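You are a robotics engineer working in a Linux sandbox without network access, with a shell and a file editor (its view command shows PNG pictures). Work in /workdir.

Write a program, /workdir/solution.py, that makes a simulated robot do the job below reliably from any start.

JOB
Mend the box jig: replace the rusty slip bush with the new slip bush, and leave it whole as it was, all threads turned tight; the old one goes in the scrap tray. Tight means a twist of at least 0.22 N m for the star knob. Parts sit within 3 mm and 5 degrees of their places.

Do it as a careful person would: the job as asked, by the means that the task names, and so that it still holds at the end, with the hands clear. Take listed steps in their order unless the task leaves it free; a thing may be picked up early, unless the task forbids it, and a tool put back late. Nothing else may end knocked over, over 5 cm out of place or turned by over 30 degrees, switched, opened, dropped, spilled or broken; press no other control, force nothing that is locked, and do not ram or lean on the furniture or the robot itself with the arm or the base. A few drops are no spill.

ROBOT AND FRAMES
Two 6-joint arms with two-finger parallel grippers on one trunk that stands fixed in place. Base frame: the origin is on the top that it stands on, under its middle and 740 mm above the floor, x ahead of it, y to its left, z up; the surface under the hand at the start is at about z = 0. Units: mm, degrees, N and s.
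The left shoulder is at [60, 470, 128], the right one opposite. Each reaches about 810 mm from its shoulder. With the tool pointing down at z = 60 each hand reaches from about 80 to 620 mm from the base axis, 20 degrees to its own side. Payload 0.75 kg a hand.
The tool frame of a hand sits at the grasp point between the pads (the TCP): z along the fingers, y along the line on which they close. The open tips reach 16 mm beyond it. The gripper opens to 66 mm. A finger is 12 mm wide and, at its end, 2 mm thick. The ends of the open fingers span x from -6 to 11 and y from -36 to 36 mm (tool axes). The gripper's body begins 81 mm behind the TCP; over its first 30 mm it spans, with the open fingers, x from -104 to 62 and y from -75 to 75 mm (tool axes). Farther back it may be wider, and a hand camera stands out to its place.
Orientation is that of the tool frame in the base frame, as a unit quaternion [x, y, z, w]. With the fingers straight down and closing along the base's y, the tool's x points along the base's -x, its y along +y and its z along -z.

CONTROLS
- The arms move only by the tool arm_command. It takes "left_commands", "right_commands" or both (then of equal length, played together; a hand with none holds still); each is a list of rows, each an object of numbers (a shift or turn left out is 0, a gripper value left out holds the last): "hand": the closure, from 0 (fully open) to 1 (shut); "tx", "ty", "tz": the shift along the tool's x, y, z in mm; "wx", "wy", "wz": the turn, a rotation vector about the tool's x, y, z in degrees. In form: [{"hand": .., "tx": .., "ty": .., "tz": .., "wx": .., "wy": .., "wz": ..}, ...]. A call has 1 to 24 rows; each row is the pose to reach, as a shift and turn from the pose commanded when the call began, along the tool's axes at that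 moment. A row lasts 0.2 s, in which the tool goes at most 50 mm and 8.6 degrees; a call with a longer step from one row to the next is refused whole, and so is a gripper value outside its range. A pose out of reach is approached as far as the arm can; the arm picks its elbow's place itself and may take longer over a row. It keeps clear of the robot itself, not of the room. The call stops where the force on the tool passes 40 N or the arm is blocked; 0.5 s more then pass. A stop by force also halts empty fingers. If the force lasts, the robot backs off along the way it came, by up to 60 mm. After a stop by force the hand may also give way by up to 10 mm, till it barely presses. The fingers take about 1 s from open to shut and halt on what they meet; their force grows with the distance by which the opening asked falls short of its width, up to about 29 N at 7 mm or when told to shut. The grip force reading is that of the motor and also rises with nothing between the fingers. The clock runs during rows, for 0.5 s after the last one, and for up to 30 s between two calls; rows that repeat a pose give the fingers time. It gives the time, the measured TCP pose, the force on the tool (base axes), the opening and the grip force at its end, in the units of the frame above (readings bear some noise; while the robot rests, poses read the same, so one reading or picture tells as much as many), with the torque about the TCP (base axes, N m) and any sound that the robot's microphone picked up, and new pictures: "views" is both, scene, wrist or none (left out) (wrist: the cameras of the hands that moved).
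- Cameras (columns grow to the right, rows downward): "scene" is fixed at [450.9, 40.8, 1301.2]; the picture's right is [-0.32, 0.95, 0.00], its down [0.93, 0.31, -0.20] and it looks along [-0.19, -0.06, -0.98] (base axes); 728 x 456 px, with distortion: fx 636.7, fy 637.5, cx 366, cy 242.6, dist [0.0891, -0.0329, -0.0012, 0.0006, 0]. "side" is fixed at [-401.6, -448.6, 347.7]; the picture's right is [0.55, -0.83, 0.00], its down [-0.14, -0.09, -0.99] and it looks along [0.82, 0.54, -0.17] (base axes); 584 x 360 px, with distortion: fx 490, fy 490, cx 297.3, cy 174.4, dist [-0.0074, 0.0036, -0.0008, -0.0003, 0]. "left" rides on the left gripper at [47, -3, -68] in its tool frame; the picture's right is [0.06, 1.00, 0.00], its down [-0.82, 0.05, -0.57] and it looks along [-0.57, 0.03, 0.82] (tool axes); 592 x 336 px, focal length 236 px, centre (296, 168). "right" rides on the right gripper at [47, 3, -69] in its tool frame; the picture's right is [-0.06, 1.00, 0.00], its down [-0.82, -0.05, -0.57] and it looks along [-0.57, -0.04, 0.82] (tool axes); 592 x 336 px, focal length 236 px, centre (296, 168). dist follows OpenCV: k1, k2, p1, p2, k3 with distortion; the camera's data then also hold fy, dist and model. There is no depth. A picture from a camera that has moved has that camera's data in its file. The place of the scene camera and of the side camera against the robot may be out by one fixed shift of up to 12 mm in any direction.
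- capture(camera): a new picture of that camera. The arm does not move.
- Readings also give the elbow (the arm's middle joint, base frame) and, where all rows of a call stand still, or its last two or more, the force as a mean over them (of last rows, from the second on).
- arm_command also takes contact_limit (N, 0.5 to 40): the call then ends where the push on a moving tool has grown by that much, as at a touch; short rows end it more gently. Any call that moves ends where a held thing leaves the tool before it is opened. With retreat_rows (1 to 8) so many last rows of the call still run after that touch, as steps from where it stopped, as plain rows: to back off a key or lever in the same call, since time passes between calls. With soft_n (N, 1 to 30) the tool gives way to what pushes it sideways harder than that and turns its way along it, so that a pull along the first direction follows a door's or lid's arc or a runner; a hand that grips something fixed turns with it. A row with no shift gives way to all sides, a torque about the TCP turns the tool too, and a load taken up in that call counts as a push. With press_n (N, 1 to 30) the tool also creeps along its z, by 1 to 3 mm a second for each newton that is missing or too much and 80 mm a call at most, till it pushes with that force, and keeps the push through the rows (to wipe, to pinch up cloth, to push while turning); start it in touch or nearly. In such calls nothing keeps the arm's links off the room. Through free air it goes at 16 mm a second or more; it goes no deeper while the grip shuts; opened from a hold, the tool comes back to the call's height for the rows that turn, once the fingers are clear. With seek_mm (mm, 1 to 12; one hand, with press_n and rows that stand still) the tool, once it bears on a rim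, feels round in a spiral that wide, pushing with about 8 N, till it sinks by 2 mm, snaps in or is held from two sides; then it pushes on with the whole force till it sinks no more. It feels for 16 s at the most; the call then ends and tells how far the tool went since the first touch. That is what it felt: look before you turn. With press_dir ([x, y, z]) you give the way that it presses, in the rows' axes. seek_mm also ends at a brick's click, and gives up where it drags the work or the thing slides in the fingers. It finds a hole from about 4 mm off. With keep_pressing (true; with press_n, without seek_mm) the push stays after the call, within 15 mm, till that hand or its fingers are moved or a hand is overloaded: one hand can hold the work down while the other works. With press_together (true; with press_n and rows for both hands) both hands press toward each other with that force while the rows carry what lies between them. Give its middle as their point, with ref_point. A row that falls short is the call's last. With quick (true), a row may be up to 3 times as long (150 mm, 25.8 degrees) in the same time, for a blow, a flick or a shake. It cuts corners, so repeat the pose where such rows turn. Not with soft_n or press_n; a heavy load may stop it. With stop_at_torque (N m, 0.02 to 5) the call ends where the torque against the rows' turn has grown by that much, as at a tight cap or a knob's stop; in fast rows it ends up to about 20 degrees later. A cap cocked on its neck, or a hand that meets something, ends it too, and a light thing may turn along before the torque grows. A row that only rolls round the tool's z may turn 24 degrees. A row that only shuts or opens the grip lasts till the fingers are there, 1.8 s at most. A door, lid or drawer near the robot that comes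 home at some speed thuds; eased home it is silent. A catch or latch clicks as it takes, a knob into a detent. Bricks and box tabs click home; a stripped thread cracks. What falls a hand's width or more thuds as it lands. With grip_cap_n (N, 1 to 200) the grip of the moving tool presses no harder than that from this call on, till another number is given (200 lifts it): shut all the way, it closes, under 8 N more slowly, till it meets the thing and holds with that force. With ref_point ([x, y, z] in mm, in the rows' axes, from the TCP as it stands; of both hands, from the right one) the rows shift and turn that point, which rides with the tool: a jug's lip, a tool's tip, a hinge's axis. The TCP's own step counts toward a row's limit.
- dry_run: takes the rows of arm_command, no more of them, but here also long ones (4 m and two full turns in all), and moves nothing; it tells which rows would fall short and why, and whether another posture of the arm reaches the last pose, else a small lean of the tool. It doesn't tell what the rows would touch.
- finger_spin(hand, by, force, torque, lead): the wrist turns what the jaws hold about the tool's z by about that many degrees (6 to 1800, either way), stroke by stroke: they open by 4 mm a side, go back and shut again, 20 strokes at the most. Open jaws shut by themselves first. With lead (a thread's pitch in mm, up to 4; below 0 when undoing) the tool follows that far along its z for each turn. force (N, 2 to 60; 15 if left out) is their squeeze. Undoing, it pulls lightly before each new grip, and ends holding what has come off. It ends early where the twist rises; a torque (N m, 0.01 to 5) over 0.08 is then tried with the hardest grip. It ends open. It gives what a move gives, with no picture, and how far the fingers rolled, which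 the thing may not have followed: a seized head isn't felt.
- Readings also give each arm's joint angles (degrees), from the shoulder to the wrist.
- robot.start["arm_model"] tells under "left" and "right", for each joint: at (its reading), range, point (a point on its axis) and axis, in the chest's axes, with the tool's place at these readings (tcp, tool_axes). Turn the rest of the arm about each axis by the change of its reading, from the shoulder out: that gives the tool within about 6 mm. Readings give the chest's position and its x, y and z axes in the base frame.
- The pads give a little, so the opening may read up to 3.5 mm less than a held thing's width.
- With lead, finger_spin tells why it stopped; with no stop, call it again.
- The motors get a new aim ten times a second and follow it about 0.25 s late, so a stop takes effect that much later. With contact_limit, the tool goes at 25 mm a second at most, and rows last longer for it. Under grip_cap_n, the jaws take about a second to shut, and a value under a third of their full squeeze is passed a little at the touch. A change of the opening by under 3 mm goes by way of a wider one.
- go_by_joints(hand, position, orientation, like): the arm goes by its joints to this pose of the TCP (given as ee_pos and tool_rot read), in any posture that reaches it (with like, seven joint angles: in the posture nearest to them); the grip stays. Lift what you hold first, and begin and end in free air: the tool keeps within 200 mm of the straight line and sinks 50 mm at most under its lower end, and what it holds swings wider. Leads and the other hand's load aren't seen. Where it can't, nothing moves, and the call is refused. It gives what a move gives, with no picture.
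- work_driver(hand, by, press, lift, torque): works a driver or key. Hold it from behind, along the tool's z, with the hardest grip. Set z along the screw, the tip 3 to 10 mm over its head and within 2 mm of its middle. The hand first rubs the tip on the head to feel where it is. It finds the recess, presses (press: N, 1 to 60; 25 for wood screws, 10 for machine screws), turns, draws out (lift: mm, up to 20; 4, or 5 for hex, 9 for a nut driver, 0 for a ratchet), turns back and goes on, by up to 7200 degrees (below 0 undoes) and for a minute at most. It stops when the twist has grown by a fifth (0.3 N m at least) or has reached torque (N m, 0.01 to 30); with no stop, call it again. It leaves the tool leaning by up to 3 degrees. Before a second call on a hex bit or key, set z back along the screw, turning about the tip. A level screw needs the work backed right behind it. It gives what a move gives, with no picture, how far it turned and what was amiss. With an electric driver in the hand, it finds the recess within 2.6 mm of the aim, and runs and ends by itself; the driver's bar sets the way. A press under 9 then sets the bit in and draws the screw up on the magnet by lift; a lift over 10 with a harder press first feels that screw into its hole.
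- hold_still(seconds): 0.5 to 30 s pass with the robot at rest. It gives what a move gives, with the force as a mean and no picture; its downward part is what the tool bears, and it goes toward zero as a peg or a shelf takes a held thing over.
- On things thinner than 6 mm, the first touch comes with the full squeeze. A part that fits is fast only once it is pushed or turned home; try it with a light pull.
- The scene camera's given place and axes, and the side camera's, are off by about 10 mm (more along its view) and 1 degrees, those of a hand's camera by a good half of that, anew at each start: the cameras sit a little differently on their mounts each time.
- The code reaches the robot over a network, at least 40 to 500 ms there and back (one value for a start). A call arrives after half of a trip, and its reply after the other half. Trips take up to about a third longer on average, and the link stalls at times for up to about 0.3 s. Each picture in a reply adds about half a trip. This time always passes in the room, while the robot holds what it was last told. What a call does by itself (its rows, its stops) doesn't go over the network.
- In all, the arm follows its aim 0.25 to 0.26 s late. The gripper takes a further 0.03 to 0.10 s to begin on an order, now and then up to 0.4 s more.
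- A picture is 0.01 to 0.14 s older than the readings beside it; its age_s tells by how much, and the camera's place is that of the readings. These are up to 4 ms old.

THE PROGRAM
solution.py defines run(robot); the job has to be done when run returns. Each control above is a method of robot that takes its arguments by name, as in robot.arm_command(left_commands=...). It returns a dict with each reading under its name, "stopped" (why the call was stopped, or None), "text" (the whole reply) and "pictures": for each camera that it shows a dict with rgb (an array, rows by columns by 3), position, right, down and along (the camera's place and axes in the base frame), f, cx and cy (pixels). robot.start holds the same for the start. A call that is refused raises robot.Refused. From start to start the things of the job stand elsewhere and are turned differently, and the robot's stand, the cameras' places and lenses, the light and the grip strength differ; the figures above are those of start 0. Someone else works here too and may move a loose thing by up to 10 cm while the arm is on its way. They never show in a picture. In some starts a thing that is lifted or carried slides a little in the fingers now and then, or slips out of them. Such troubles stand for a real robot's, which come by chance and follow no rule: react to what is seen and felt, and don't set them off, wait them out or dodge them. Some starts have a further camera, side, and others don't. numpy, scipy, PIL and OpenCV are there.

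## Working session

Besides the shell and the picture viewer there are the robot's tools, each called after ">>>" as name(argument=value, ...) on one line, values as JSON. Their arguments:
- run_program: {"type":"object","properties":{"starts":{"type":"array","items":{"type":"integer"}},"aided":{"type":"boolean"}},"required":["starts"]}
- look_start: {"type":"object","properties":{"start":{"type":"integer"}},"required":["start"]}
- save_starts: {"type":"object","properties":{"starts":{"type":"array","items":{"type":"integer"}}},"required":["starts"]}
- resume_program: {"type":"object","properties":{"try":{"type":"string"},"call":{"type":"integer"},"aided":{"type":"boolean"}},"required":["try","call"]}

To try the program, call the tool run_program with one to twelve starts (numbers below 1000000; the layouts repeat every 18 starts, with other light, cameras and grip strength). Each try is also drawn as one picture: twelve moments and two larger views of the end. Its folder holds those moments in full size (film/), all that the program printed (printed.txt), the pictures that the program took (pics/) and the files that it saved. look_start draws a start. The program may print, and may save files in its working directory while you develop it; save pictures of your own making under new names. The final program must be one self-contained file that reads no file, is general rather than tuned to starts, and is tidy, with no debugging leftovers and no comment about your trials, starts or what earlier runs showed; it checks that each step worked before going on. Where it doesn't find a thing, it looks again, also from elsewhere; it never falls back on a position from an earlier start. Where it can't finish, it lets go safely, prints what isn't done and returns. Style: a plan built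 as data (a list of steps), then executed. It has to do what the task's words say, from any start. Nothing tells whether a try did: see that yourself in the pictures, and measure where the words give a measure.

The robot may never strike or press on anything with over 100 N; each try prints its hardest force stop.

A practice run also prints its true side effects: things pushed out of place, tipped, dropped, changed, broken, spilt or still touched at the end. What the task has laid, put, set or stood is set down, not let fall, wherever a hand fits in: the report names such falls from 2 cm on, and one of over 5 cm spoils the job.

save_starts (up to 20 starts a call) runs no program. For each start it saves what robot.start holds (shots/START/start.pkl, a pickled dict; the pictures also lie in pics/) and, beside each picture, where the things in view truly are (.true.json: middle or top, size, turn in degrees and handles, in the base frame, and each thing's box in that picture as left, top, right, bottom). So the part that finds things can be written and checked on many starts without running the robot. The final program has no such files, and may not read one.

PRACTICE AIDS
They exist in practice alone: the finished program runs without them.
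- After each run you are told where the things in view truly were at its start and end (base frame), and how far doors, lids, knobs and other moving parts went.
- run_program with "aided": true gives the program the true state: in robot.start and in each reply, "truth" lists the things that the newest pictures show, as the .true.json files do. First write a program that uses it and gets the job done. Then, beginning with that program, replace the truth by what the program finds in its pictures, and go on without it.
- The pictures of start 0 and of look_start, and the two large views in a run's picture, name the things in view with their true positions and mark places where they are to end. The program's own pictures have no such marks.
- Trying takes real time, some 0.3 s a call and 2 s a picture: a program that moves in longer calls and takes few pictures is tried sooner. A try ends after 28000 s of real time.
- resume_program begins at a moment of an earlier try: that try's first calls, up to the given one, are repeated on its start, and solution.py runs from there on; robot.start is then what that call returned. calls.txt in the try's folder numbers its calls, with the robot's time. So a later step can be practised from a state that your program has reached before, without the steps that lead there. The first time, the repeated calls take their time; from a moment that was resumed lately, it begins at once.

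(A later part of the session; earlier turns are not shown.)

View /tmp/m0.png

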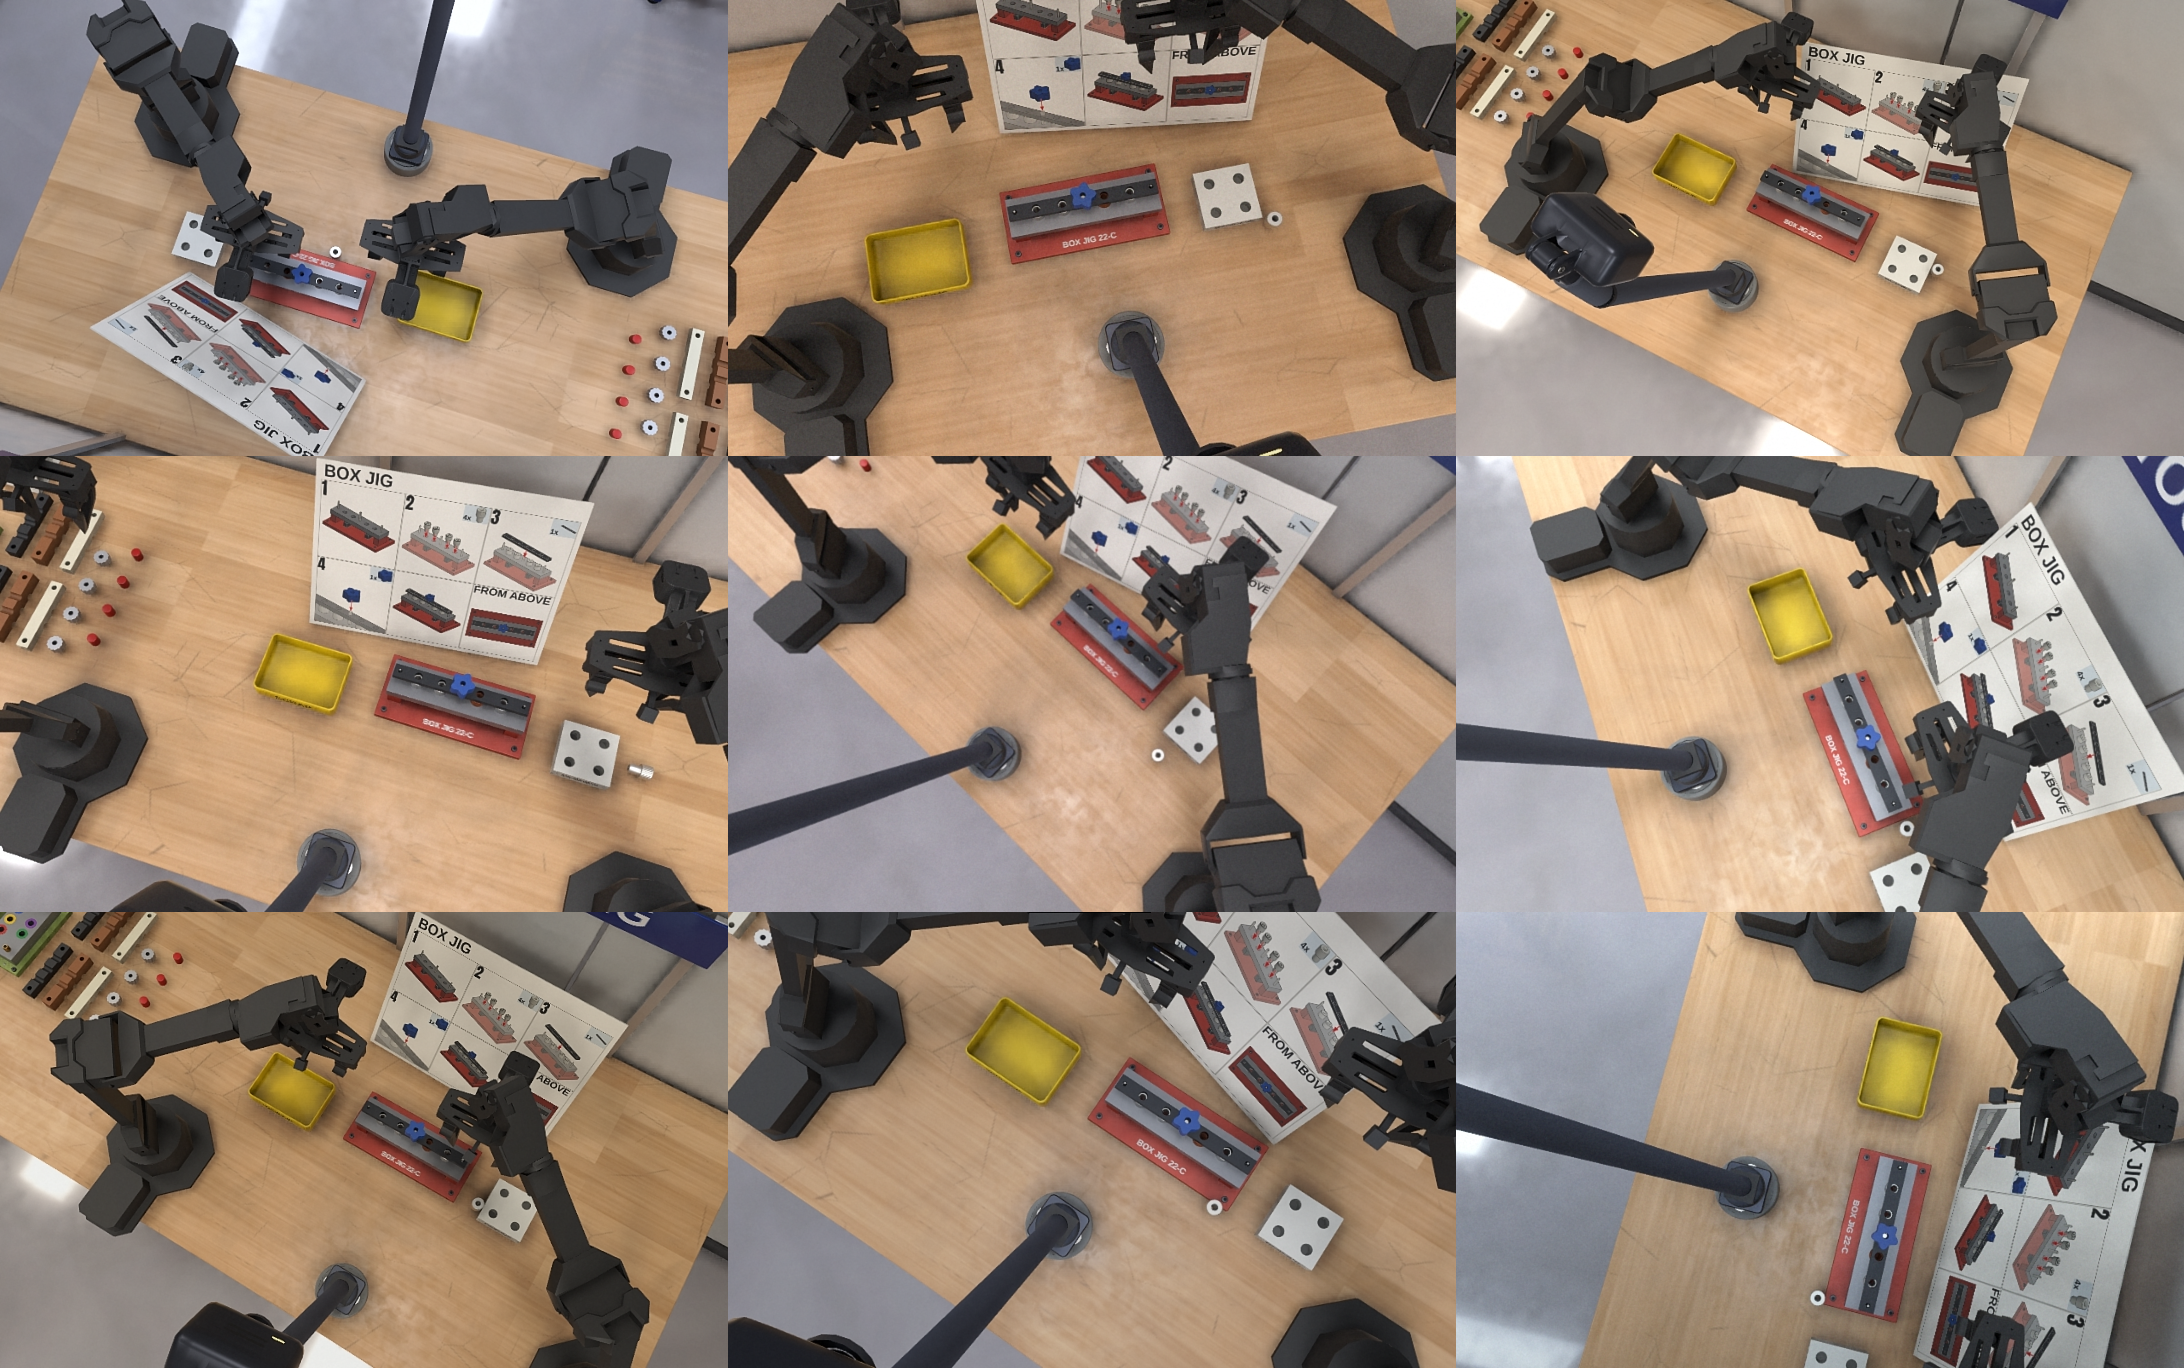

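View /tmp/m1.png

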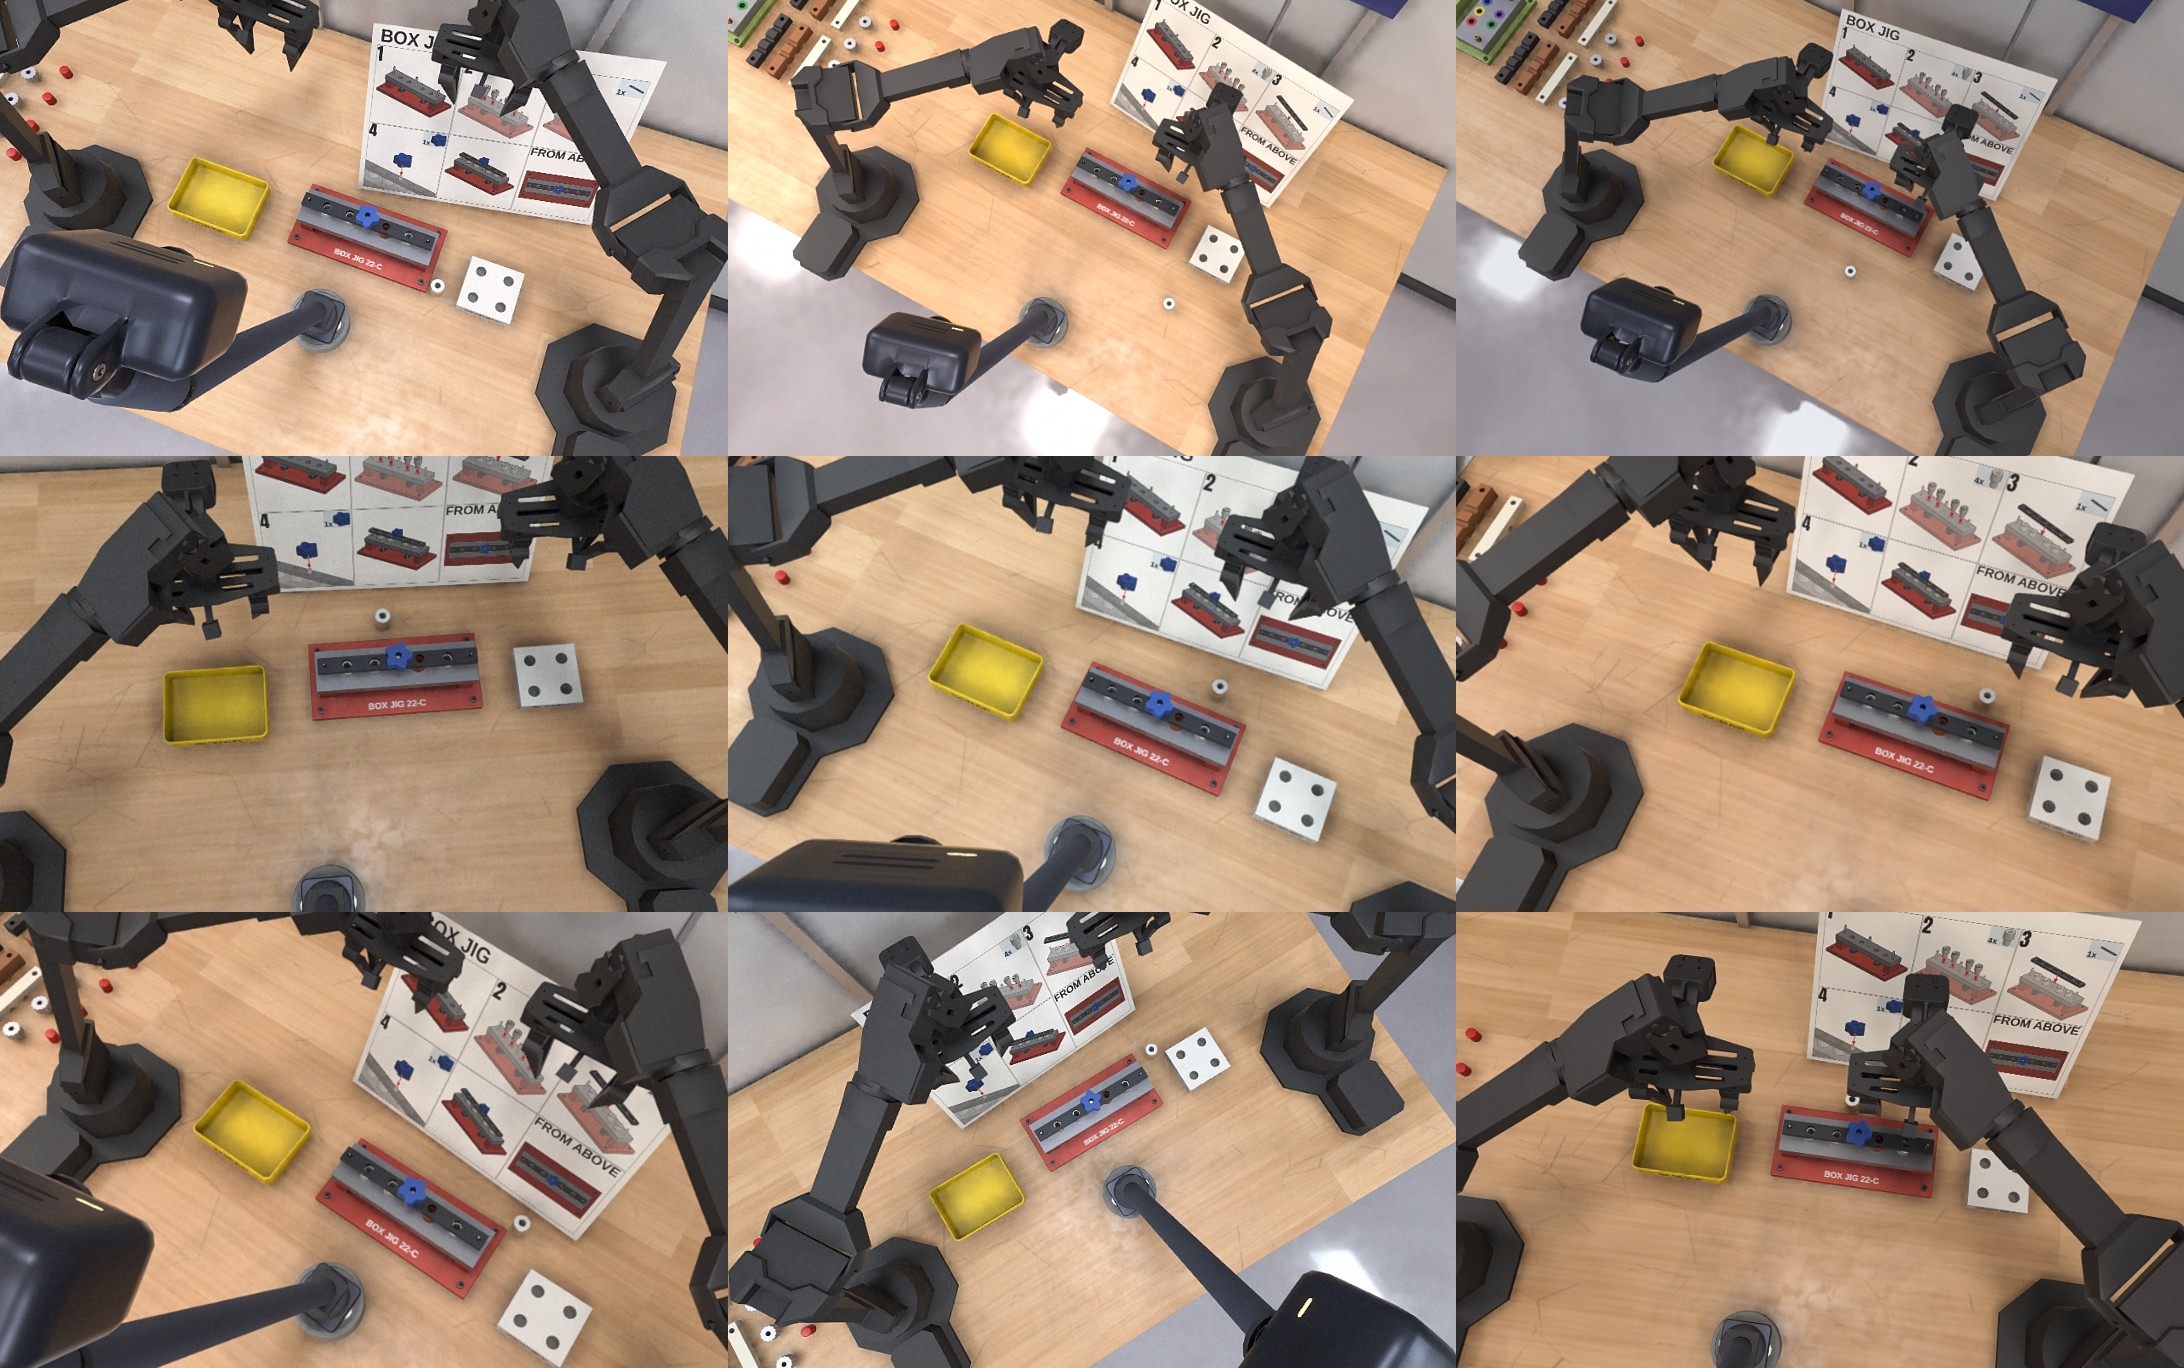

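>>> save_starts(starts=[18,19,20,21,22,23,24,25,26,27,28,29,30,31,32,33,34,35,39,57])

```text
shots/18: start.pkl, pics/000_scene.true.json, pics/000_right.true.json, pics/000_left.true.json, pics/000_side.true.json
shots/19: start.pkl, pics/000_scene.true.json, pics/000_right.true.json, pics/000_left.true.json, pics/000_side.true.json
shots/20: start.pkl, pics/000_scene.true.json, pics/000_right.true.json, pics/000_left.true.json, pics/000_side.true.json
shots/21: start.pkl, pics/000_scene.true.json, pics/000_right.true.json, pics/000_left.true.json, pics/000_side.true.json
shots/22: start.pkl, pics/000_scene.true.json, pics/000_right.true.json, pics/000_left.true.json, pics/000_side.true.json
shots/23: start.pkl, pics/000_scene.true.json, pics/000_right.true.json, pics/000_left.true.json, pics/000_side.true.json
shots/24: start.pkl, pics/000_scene.true.json, pics/000_right.true.json, pics/000_left.true.json, pics/000_side.true.json
shots/25: start.pkl, pics/000_scene.true.json, pics/000_right.true.json, pics/000_left.true.json, pics/000_side.true.json
shots/26: start.pkl, pics/000_scene.true.json, pics/000_right.true.json, pics/000_left.true.json, pics/000_side.true.json
shots/27: start.pkl, pics/000_scene.true.json, pics/000_right.true.json, pics/000_left.true.json, pics/000_side.true.json
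shots/28: start.pkl, pics/000_scene.true.json, pics/000_right.true.json, pics/000_left.true.json, pics/000_side.true.json
shots/29: start.pkl, pics/000_scene.true.json, pics/000_right.true.json, pics/000_left.true.json, pics/000_side.true.json
shots/30: start.pkl, pics/000_scene.true.json, pics/000_right.true.json, pics/000_left.true.json, pics/000_side.true.json
shots/31: start.pkl, pics/000_scene.true.json, pics/000_right.true.json, pics/000_left.true.json, pics/000_side.true.json
shots/32: start.pkl, pics/000_scene.true.json, pics/000_right.true.json, pics/000_left.true.json, pics/000_side.true.json
shots/33: start.pkl, pics/000_scene.true.json, pics/000_right.true.json, pics/000_left.true.json, pics/000_side.true.json
shots/34: start.pkl, pics/000_scene.true.json, pics/000_right.true.json, pics/000_left.true.json, pics/000_side.true.json
shots/35: start.pkl, pics/000_scene.true.json, pics/000_right.true.json, pics/000_left.true.json, pics/000_side.true.json
shots/39: start.pkl, pics/000_scene.true.json, pics/000_right.true.json, pics/000_left.true.json, pics/000_side.true.json
shots/57: start.pkl, pics/000_scene.true.json, pics/000_right.true.json, pics/000_left.true.json, pics/000_side.true.json
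```

```bash
cd /workdir; python3 -c "
import json,pickle,os,glob
for s in sorted(int(x) for x in os.listdir('shots')):
    t={x['name']:x for x in json.load(open(f'shots/{s}/pics/000_scene.true.json'))['things'] if 'centre' in x}
    st=pickle.load(open(f'shots/{s}/start.pkl','rb'))
    if s>17: print(s, len(st['pictures']), t['star knob']['centre'],t['star knob']['yaw'], t.get('new slip bush',{}).get('centre'),t.get('new slip bush',{}).get('tilt'), t.get('rusty slip bush',{}).get('centre'),t.get('leaflet',{}).get('centre'),st['right_ee_pos'],st['pictures']['scene']['position'])
"
python3 -c "
from PIL import Image
W=Image.new('RGB',(1600,1000))
im=Image.open('/workdir/shots/0/pics/000_side.png').crop((270,190,470,330)).resize((800,560),Image.BICUBIC);W.paste(im,(0,0))
im=Image.open('/workdir/shots/0/pics/000_side.png').crop((340,120,584,290)).resize((800,560),Image.BICUBIC);W.paste(im,(800,0))
im=Image.open('/workdir/shots/3/pics/000_scene.png').crop((370,170,690,346)).resize((800,440),Image.BICUBIC);W.paste(im,(0,560))
im=Image.open('/workdir/shots/0/pics/000_right.png').crop((230,0,500,148)).resize((800,440),Image.BICUBIC);W.paste(im,(800,560))
W.save('/tmp/z.png')
"
```

```text
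18 4 [322.0, -120.0, 102.0] -90.0 [251.0, -80.0, 18.0] 0 [322.0, -152.0, 62.0] [515.0, -175.0, 133.0] [345.5, -235.9, 264.9] [ 187.2 -125.5  969.1]
19 4 [222.0, 30.0, 102.0] -90.0 [148.0, -261.0, 18.0] 0 [222.0, -2.0, 62.0] [450.0, -80.0, 133.0] [334.7, -115.7, 263.8] [ -49.3  108.9 1002.8]
20 4 [222.0, -70.0, 102.0] -90.0 [215.0, -360.0, 18.0] 0 [222.0, -102.0, 62.0] [433.0, -165.0, 133.0] [336.1, -336.9, 265.5] [  82.5 -137.2 1034.7]
21 4 [322.0, -120.0, 102.0] -90.0 [303.0, -440.0, 12.0] 90 [322.0, -152.0, 62.0] [514.0, -20.0, 133.0] [286.9, -305.1, 353.1] [ -51.2 -196.   984.5]
22 4 [322.0, -20.0, 102.0] -90.0 [212.0, -228.0, 18.0] 0 [322.0, -52.0, 62.0] [535.0, 26.0, 133.0] [319.6, -153.1, 264.5] [  11.9 -229.2  965.8]
23 4 [272.0, -70.0, 102.0] -90.0 [285.0, -215.0, 18.0] 0 [272.0, -102.0, 62.0] [526.0, -80.0, 133.0] [313.2, -165.6, 264.4] [ 84.5  53.5 986.5]
24 4 [322.0, 30.0, 102.0] -90.0 [278.0, -141.0, 18.0] 0 [322.0, -2.0, 62.0] [569.0, 12.0, 133.0] [346.6, -75.3, 262.4] [-51.4   7.3 922.5]
25 4 [222.0, -70.0, 102.0] -90.0 [153.0, -177.0, 18.0] 0 [222.0, -102.0, 62.0] [440.0, -29.0, 133.0] [328.0, -259.7, 289.6] [-137.   -62.   920.4]
26 4 [222.0, -20.0, 102.0] -90.0 [151.0, -139.0, 18.0] 0 [222.0, -52.0, 62.0] [424.0, 15.0, 133.0] [332.7, -122.3, 263.2] [-51.5 246.3 930.2]
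27 4 [172.0, -20.0, 102.0] -90.0 [123.0, -164.0, 18.0] 0 [172.0, -52.0, 62.0] [388.0, -158.0, 133.0] [326.1, -138.2, 264.7] [-187.7  -99.2  992. ]
28 4 [322.0, -20.0, 102.0] -90.0 [156.0, -207.0, 18.0] 0 [322.0, -52.0, 62.0] [570.0, -104.0, 133.0] [276.7, -87.5, 297.6] [-169.8   51.6 1333.8]
29 4 [322.0, -70.0, 102.0] -90.0 [169.0, -103.0, 18.0] 0 [322.0, -102.0, 62.0] [533.0, -85.0, 133.0] [298.6, -190.5, 303.3] [-30.8 174.9 989.7]
30 4 [322.0, -120.0, 102.0] -90.0 [411.0, -108.0, 18.0] 0 [322.0, -152.0, 62.0] [566.0, -139.0, 133.0] [298.1, -192.3, 296.2] [  76.4 -102.5  971. ]
31 4 [222.0, -20.0, 102.0] -90.0 [315.0, -90.0, 18.0] 0 [222.0, -52.0, 62.0] [471.0, -26.0, 133.0] [334.8, -116.4, 263.4] [-98.2 102.2 957.6]
32 4 [322.0, 30.0, 102.0] -90.0 [405.0, -54.0, 18.0] 0 [322.0, -2.0, 62.0] [583.0, 90.0, 133.0] [288.6, -32.7, 262.5] [493.4 190.3 929.4]
33 4 [172.0, -20.0, 102.0] -90.0 [244.0, -161.0, 18.0] 0 [172.0, -52.0, 62.0] [388.0, -35.0, 133.0] [329.2, -130.2, 263.7] [-100.   115.5  940.8]
34 4 [172.0, -20.0, 102.0] -90.0 [213.0, -180.0, 18.0] 0 [172.0, -52.0, 62.0] [386.0, 13.0, 133.0] [273.5, -96.3, 286.9] [-83.5 -19.6 939.6]
35 4 [322.0, -120.0, 102.0] -90.0 [399.0, -104.0, 18.0] 0 [322.0, -152.0, 62.0] [561.0, -231.0, 133.0] [322.9, -266.1, 265.3] [ 150.   -73.  1019.6]
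39 4 [322.0, -120.0, 102.0] -90.0 [303.0, -440.0, 12.0] 90 [322.0, -152.0, 62.0] [514.0, -20.0, 133.0] [312.6, -278.5, 328.1] [ 147.1   85.7 1122.2]
57 4 [322.0, -120.0, 102.0] -90.0 [303.0, -440.0, 12.0] 90 [322.0, -152.0, 62.0] None [408.4, -403.9, 265.4] [ 170.2 -109.1 1120.2]
```

View /tmp/z.png

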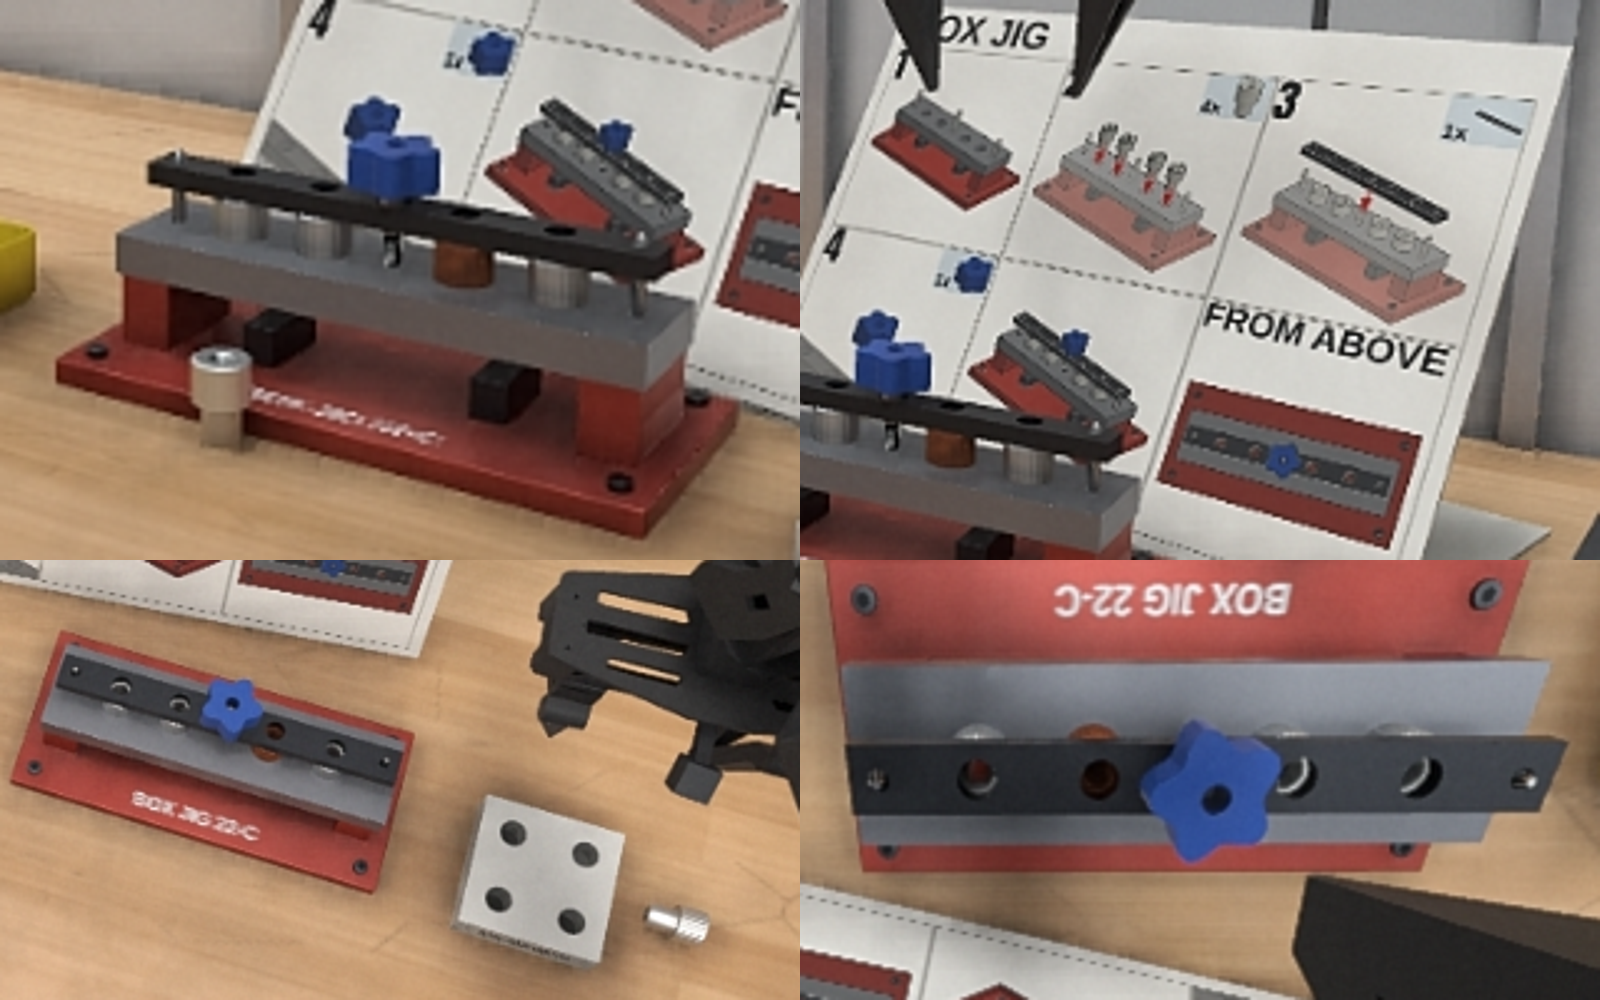

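```bash
mkdir -p /workdir/dev; cd /workdir; cat > dev/base0.py <<'EOF'
import numpy as np, pickle, os, time
from scipy.spatial.transform import Rotation as Rot
np.set_printoptions(precision=2, suppress=True, linewidth=160)
DOWN = np.diag([-1.0, 1.0, -1.0])
def Rz(d): return Rot.from_euler('z', d, degrees=True).as_matrix()
def Ry(d): return Rot.from_euler('y', d, degrees=True).as_matrix()
def Rx(d): return Rot.from_euler('x', d, degrees=True).as_matrix()
class Ex:
    def __init__(s, robot):
        s.r = robot; s.last = robot.start; s.log = []
    def pose(s, h):
        return np.array(s.last[h+'_ee_pos'], float), Rot.from_quat(s.last[h+'_tool_rot']).as_matrix()
    def keep(s, rep, tag):
        s.last = rep
        s.log.append((tag, {k: v for k, v in rep.items()}))
        return rep
    def truth(s, name):
        t = s.last.get('truth')
        return [x for x in t if x['name'] == name and 'centre' in x]
    def rel(s, h, dp, dR=None, hand=None, step=30, hold=0, tag='', **kw):
        p, R = s.pose(h)
        t = R.T @ np.asarray(dp, float)
        w = np.zeros(3) if dR is None else Rot.from_matrix(R.T @ dR @ R).as_rotvec(degrees=True)
        n = int(max(1, np.ceil(np.linalg.norm(t)/step), np.ceil(np.linalg.norm(w)/8)))
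        rows = []
        for i in list(range(1, n+1)) + [n]*hold:
            a = i/n
            r = dict(zip(('tx','ty','tz','wx','wy','wz'), map(float, np.r_[t*a, w*a])))
            if hand is not None: r['hand'] = hand
            rows.append(r)
        return s.keep(s.r.arm_command(**{h+'_commands': rows}, **kw), tag)
    def goto(s, h, P, Rg=None, **kw):
        p, R = s.pose(h)
        return s.rel(h, np.asarray(P)-p, None if Rg is None else Rg @ R.T, **kw)
    def show(s, h, tag=''):
        p, R = s.pose(h); l = s.last
        print(tag, 't', l['clock'], 'p', p, 'rv', Rot.from_matrix(R @ DOWN.T).as_rotvec(degrees=True), 'F', l[h+'_wrist_force'], 'T', l[h+'_torque'], 'open', l[h+'_opening'], l[h+'_finger_force'], 'stop', l['stopped'])
    def save(s, name='log.pkl'):
        pickle.dump(s.log, open(name, 'wb'))
EOF
cat > dev/e1.py <<'EOF'
def run(robot):
    e = Ex(robot)
    print(os.getcwd(), os.path.exists('/workdir/dev/base0.py'))
    print([x for x in dir(robot) if not x.startswith('_')])
    K = np.array(e.truth('star knob')[0]['centre'])
    h = 'right'
    e.show(h)
    e.rel('left', [0, 120, 0])
    for d in ([0,0,130],[0,0,80],[0,0,40],[0,-32,40],[0,-100,40],[-40,0,40]):
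        for k in range(3):
            e.goto(h, K+d, DOWN, **({'views':'wrist'} if k==2 else {})); e.show(h, str(K+d))
    print(e.last['text'])
    print(e.last.keys())
    print(e.last['truth'])
    e.goto(h, K+[0,0,80], DOWN)
    for c in (0.3, 0.6, 0.8, 1.0, 0):
        e.rel(h, [0,0,0], hand=c, views='wrist'); e.show(h, str(c))
    e.save()
EOF
cat dev/base0.py dev/e1.py > solution.py
```

```text
(no output)
```

>>> run_program(starts=[0], aided=true)

```text
start 0: the program ran to its end; ended at 30 s after 25 calls; force stops 0; side effects: none; picture: runs/003_start0/film.png
truly, at the start (base frame, mm): slip bush middle [322.0, -48.0, 62.0], turned -90.0 degrees; slip bush middle [322.0, -88.0, 62.0], turned -90.0 degrees; new slip bush middle [251.0, -80.0, 18.0], turned -9.0 degrees; slip bush middle [322.0, -192.0, 62.0], turned -90.0 degrees; keeper bar middle [322.0, -120.0, 85.0], turned -90.0 degrees; star knob middle [322.0, -120.0, 102.0], turned -90.0 degrees; rusty slip bush middle [322.0, -152.0, 62.0], turned -90.0 degrees; scrap tray top [292.0, 150.0, 4.0], turned -90.0 degrees; leaflet middle [515.0, -175.0, 133.0], turned -104.0 degrees; scrap tray middle [292.0, 150.0, 18.0], turned -90.0 degrees
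truly, at the end (base frame, mm): slip bush middle [322.0, -48.0, 62.0], turned -90.0 degrees; slip bush middle [322.0, -88.0, 62.0], turned -90.0 degrees; new slip bush middle [251.0, -80.0, 18.0], turned -9.0 degrees; slip bush middle [322.0, -192.0, 62.0], turned -90.0 degrees; keeper bar middle [322.0, -120.0, 85.0], turned -90.0 degrees; star knob middle [322.0, -120.0, 102.0], turned -90.0 degrees; rusty slip bush middle [322.0, -152.0, 62.0], turned -90.0 degrees; scrap tray top [292.0, 150.0, 4.0], turned -90.0 degrees; leaflet middle [515.0, -175.0, 133.0], turned -104.0 degrees; scrap tray middle [292.0, 150.0, 18.0], turned -90.0 degrees
230.0]
chest position: [0.1, -0.1, 127.9]
chest axes: [[1.0, 0.0, 0.0], [0.0, 1.0, 0.0], [0.0, 0.0, 1.0]]
dict_keys(['stopped', 'text', 'clock', 'left_ee_pos', 'left_tool_rot', 'left_wrist_force', 'left_torque', 'left_opening', 'left_finger_force', 'left_joint angles', 'left_elbow', 'right_ee_pos', 'right_tool_rot', 'right_wrist_force', 'right_torque', 'right_opening', 'right_finger_force', 'right_joint angles', 'right_elbow', "right joints allow a turn about the tool's z of", 'chest position', 'chest axes', 'truth', 'pictures'])
[{'name': 'slip bush', 'centre': [322.0, -48.0, 62.0], 'size': [24.0, 24.0, 36.0], 'yaw': -90.0, 'tilt': 0, 'foot_top_z': [44.0, 80.0]}, {'name': 'slip bush', 'centre': [322.0, -88.0, 62.0], 'size': [24.0, 24.0, 36.0], 'yaw': -90.0, 'tilt': 0, 'foot_top_z': [44.0, 80.0]}, {'name': 'new slip bush', 'centre': [251.0, -80.0, 18.0], 'size': [24.0, 24.0, 36.0], 'yaw': -9.0, 'tilt': 0, 'foot_top_z': [0.0, 36.0]}, {'name': 'slip bush', 'centre': [322.0, -192.0, 62.0], 'size': [24.0, 24.0, 36.0], 'yaw': -90.0, 'tilt': 0, 'foot_top_z': [44.0, 80.0]}, {'name': 'keeper bar', 'centre': [322.0, -120.0, 85.0], 'size':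 [228.0, 22.0, 10.0], 'yaw': -90.0, 'tilt': 0, 'foot_top_z': [80.0, 90.0]}, {'name': 'star knob', 'centre': [322.0, -120.0, 102.0], 'size': [36.0, 34.0, 24.0], 'yaw': -90.0, 'tilt': 0, 'foot_top_z': [90.0, 114.0]}, {'name': 'rusty slip bush', 'centre': [322.0, -152.0, 62.0], 'size': [24.0, 24.0, 36.0], 'yaw': -90.0, 'tilt': 0, 'foot_top_z': [44.0, 80.0]}, {'name': 'scrap tray', 'top': [292.0, 150.0, 4.0], 'size': [144.0, 104.0], 'yaw': -90.0}, {'name': 'leaflet', 'centre': [515.0, -175.0, 133.0], 'size': [420.0, 193.0, 265.0], 'yaw': -104.0, 'tilt': 0, 'foot_top_z': [0.0, 265.0]}, {'name': 'scrap tray', 'centre': [292.0, 150.0, 18.0], 'size': [150.0, 110.0, 35.0], 'yaw': -90.0, 'tilt': 0, 'foot_top_z': [0.0, 35.0]}]
0.3 t 23.6 p [ 322.  -119.7  181.9] rv [ 0.34 -0.11  0.11] F [-4.4, -3.7, -2.3] T [0.1, -0.08, -0.02] open 46.0 0.0 stop None
0.6 t 25.1 p [ 322.2 -119.5  182.1] rv [ 0.46 -0.11  0.  ] F [-3.4, -2.3, -1.0] T [0.07, -0.07, 0.01] open 26.0 0.0 stop None
0.8 t 26.3 p [ 322.4 -119.4  182.2] rv [ 0.46 -0.11  0.  ] F [-4.1, -3.7, -0.6] T [0.01, -0.06, -0.02] open 12.8 0.2 stop None
1.0 t 27.5 p [ 322.5 -119.3  182.4] rv [ 0.46 -0.11  0.  ] F [-2.4, -4.1, -1.9] T [0.06, -0.1, 0.01] open 0.0 22.2 stop None
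0 t 29.4 p [ 322.6 -119.   182.5] rv [ 0.46 -0.11  0.  ] F [-2.4, -4.0, -1.9] T [0.08, -0.08, 0.0] open 66.0 0.1 stop None
```

```bash
cd /workdir; ls runs/003_start0 runs/003_start0/pics; head -50 runs/003_start0/printed.txt | cut -c1-220; head -5 runs/003_start0/calls.txt | cut -c1-200
cat > dev/mos.py <<'EOF'
import sys, glob
from PIL import Image, ImageDraw
def mos(files, out, cols=3, scale=1.0):
    ims=[Image.open(f).convert('RGB') for f in files]
    w=int(max(i.width for i in ims)*scale); h=int(max(i.height for i in ims)*scale)
    W=Image.new('RGB',(w*cols,h*((len(ims)+cols-1)//cols)))
    for k,(f,i) in enumerate(zip(files,ims)):
        i=i.resize((int(i.width*scale),int(i.height*scale)),Image.BICUBIC)
        ImageDraw.Draw(i).text((3,3),f.split('/')[-1],fill=(0,255,0))
        W.paste(i,((k%cols)*w,(k//cols)*h))
    W.save(out)
if __name__=='__main__':
    mos(sys.argv[4:],sys.argv[1],int(sys.argv[2]),float(sys.argv[3]))
EOF
python3 dev/mos.py /tmp/m.png 3 1 runs/003_start0/pics/*right.png
```

```text
runs/003_start0:
calls.txt
film
film.png
log.pkl
pics
printed.txt
solution.py

runs/003_start0/pics:
000_left.json
000_left.png
000_right.json
000_right.png
000_scene.json
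000_scene.png
000_side.json
000_side.png
004_right.json
004_right.png
008_right.json
008_right.png
012_right.json
012_right.png
015_right.json
015_right.png
019_right.json
019_right.png
022_right.json
022_right.png
025_right.json
025_right.png
026_right.json
026_right.png
027_right.json
027_right.png
029_right.json
029_right.png
030_right.json
030_right.png
/workdir/runs/003_start0 True
['Refused', 'start']
 t 0.0 p [ 305.1 -180.   264.8] rv [-0.34  0.34  0.11] F [-0.7, 0.1, -0.1] T [0.01, -0.01, 0.0] open 66.0 0.1 stop None
[ 322. -120.  232.] t 3.2 p [ 321.5 -124.9  233.6] rv [-0.11  0.    0.11] F [-3.4, -4.7, -2.0] T [-0.1, 0.07, 0.0] open 66.0 0.0 stop None
[ 322. -120.  232.] t 4.1 p [ 322.6 -118.   232.1] rv [ 0.   -0.11  0.  ] F [-2.2, -5.4, -3.4] T [0.1, -0.04, 0.04] open 66.0 0.0 stop None
[ 322. -120.  232.] t 5.1 p [ 322.7 -117.8  232.1] rv [ 0.   -0.11  0.11] F [-1.0, -0.2, -0.2] T [0.08, 0.04, 0.0] open 66.0 0.0 stop None
[ 322. -120.  182.] t 6.3 p [ 321.3 -118.7  176. ] rv [-0.46  0.46 -0.11] F [2.3, 3.7, 2.2] T [-0.07, 0.04, -0.01] open 66.0 0.1 stop None
[ 322. -120.  182.] t 7.3 p [ 322.  -119.9  175.1] rv [-0.69  0.46 -0.11] F [0.3, 2.2, -1.1] T [0.08, 0.02, 0.0] open 66.0 0.0 stop None
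[ 322. -120.  182.] t 8.2 p [ 321.6 -120.3  178.5] rv [-0.34  0.34 -0.23] F [0.9, 1.3, -1.8] T [0.1, -0.11, -0.02] open 66.0 0.0 stop None
[ 322. -120.  142.] t 9.6 p [ 322.9 -118.6  153.6] rv [ 0.92 -0.57  0.11] F [2.1, 2.8, 0.5] T [-0.07, 0.09, -0.03] open 66.0 0.1 stop None
[ 322. -120.  142.] t 10.5 p [ 321.9 -119.4  145.9] rv [ 0.92 -0.57  0.11] F [2.0, 2.6, 1.6] T [-0.03, 0.1, -0.02] open 66.0 0.0 stop None
[ 322. -120.  142.] t 11.4 p [ 321.  -122.1  143.2] rv [ 0.   -0.23  0.23] F [-2.5, -3.3, -0.9] T [0.11, -0.04, 0.0] open 66.0 0.0 stop None
[ 322. -152.  142.] t 12.5 p [ 323.5 -146.6  132.1] rv [-1.26  0.92 -0.34] F [4.4, 4.6, -0.1] T [-0.09, 0.05, -0.02] open 66.0 0.1 stop None
[ 322. -152.  142.] t 13.4 p [ 321.8 -154.3  142.1] rv [-0.34  0.11  0.23] F [3.6, 4.4, 1.9] T [-0.12, 0.07, 0.02] open 66.0 0.1 stop None
[ 322. -152.  142.] t 14.3 p [ 321.6 -154.3  142.2] rv [-0.11  0.23  0.11] F [1.2, 1.9, 0.2] T [-0.09, 0.04, 0.01] open 66.0 0.0 stop None
[ 322. -220.  142.] t 15.8 p [ 322.9 -217.5  142.2] rv [ 0.69 -0.34 -0.11] F [2.0, 3.0, 0.5] T [-0.07, 0.01, 0.0] open 66.0 0.0 stop None
[ 322. -220.  142.] t 16.7 p [ 322.  -219.4  142.3] rv [ 0.46 -0.23 -0.11] F [3.4, 4.0, 1.3] T [0.06, -0.04, -0.02] open 66.0 0.0 stop None
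[ 322. -220.  142.] t 17.7 p [ 321.4 -221.8  142.5] rv [ 0.11  0.34 -0.11] F [1.2, 2.2, -0.7] T [0.02, -0.06, 0.02] open 66.0 0.0 stop None
[ 282. -120.  142.] t 19.3 p [ 279.7 -126.7  148.3] rv [ 0.46 -0.92  0.  ] F [-1.9, -4.0, -1.2] T [0.06, -0.07, -0.02] open 66.0 0.0 stop None
[ 282. -120.  142.] t 20.2 p [ 282.5 -119.2  142.7] rv [-0.46 -0.23  0.  ] F [-1.7, -4.5, -1.8] T [0.06, -0.07, 0.01] open 66.0 0.0 stop None
[ 282. -120.  142.] t 21.2 p [ 281.4 -118.5  142.4] rv [-0.23  0.11 -0.11] F [-1.3, -2.2, 0.3] T [-0.14, 0.02, -0.02] open 66.0 0.1 stop None
clock: 21.2
left_ee_pos: [281.1, 191.8, 298.8]
left_tool_rot: [0.0, 1.0, 0.008, -0.005]
left_wrist_force: [0.4, -1.4, 0.6]
left_torque: [0.0, -0.03, 0.0]
left_opening: 66.0
left_finger_force: 0.1
left_joint angles: [51.6, 1.7, 0.0, 74.4, -0.1, 105.1, 51.5]
left_elbow: [102.0, 415.8, 426.0]
right_ee_pos: [281.4, -118.5, 142.4]
right_tool_rot: [0.001, 1.0, -0.002, -0.001]
right_wrist_force: [-1.3, -2.2, 0.3]
right_torque: [-0.14, 0.02, -0.02]
right_opening: 66.0
right_finger_force: 0.1
right_joint angles: [57.8, 12.6, 0.0, 90.0, 0.1, 77.6, 57.8]
right_elbow: [125.9, -365.0, 408.1]
right joints allow a turn about the tool's z of: [110.0, -230.0]
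chest position: [0.1, -0.1, 127.9]
chest axes: [[1.0, 0.0, 0.0], [0.0, 1.0, 0.0], [0.0, 0.0, 1.0]]
dict_keys(['stopped', 'text', 'clock', 'left_ee_pos', 'left_tool_rot', 'left_wrist_force', 'left_torque', 'left_opening', 'left_finger_force', 'left_joint angles', 'left_elbow', 'right_ee_pos', 'right_tool_rot', 'right_w
[{'name': 'slip bush', 'centre': [322.0, -48.0, 62.0], 'size': [24.0, 24.0, 36.0], 'yaw': -90.0, 'tilt': 0, 'foot_top_z': [44.0, 80.0]}, {'name': 'slip bush', 'centre': [322.0, -88.0, 62.0], 'size': [24.0, 24.0, 36.0], '
0.3 t 23.6 p [ 322.  -119.7  181.9] rv [ 0.34 -0.11  0.11] F [-4.4, -3.7, -2.3] T [0.1, -0.08, -0.02] open 46.0 0.0 stop None
0.6 t 25.1 p [ 322.2 -119.5  182.1] rv [ 0.46 -0.11  0.  ] F [-3.4, -2.3, -1.0] T [0.07, -0.07, 0.01] open 26.0 0.0 stop None
0.8 t 26.3 p [ 322.4 -119.4  182.2] rv [ 0.46 -0.11  0.  ] F [-4.1, -3.7, -0.6] T [0.01, -0.06, -0.02] open 12.8 0.2 stop None
1.0 t 27.5 p [ 322.5 -119.3  182.4] rv [ 0.46 -0.11  0.  ] F [-2.4, -4.1, -1.9] T [0.06, -0.1, 0.01] open 0.0 22.2 stop None
0 t 29.4 p [ 322.6 -119.   182.5] rv [ 0.46 -0.11  0.  ] F [-2.4, -4.0, -1.9] T [0.08, -0.08, 0.0] open 66.0 0.1 stop None
1 1.9 s arm_command
2 3.2 s arm_command
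3 4.1 s arm_command
4 5.1 s arm_command
5 6.3 s arm_command
```

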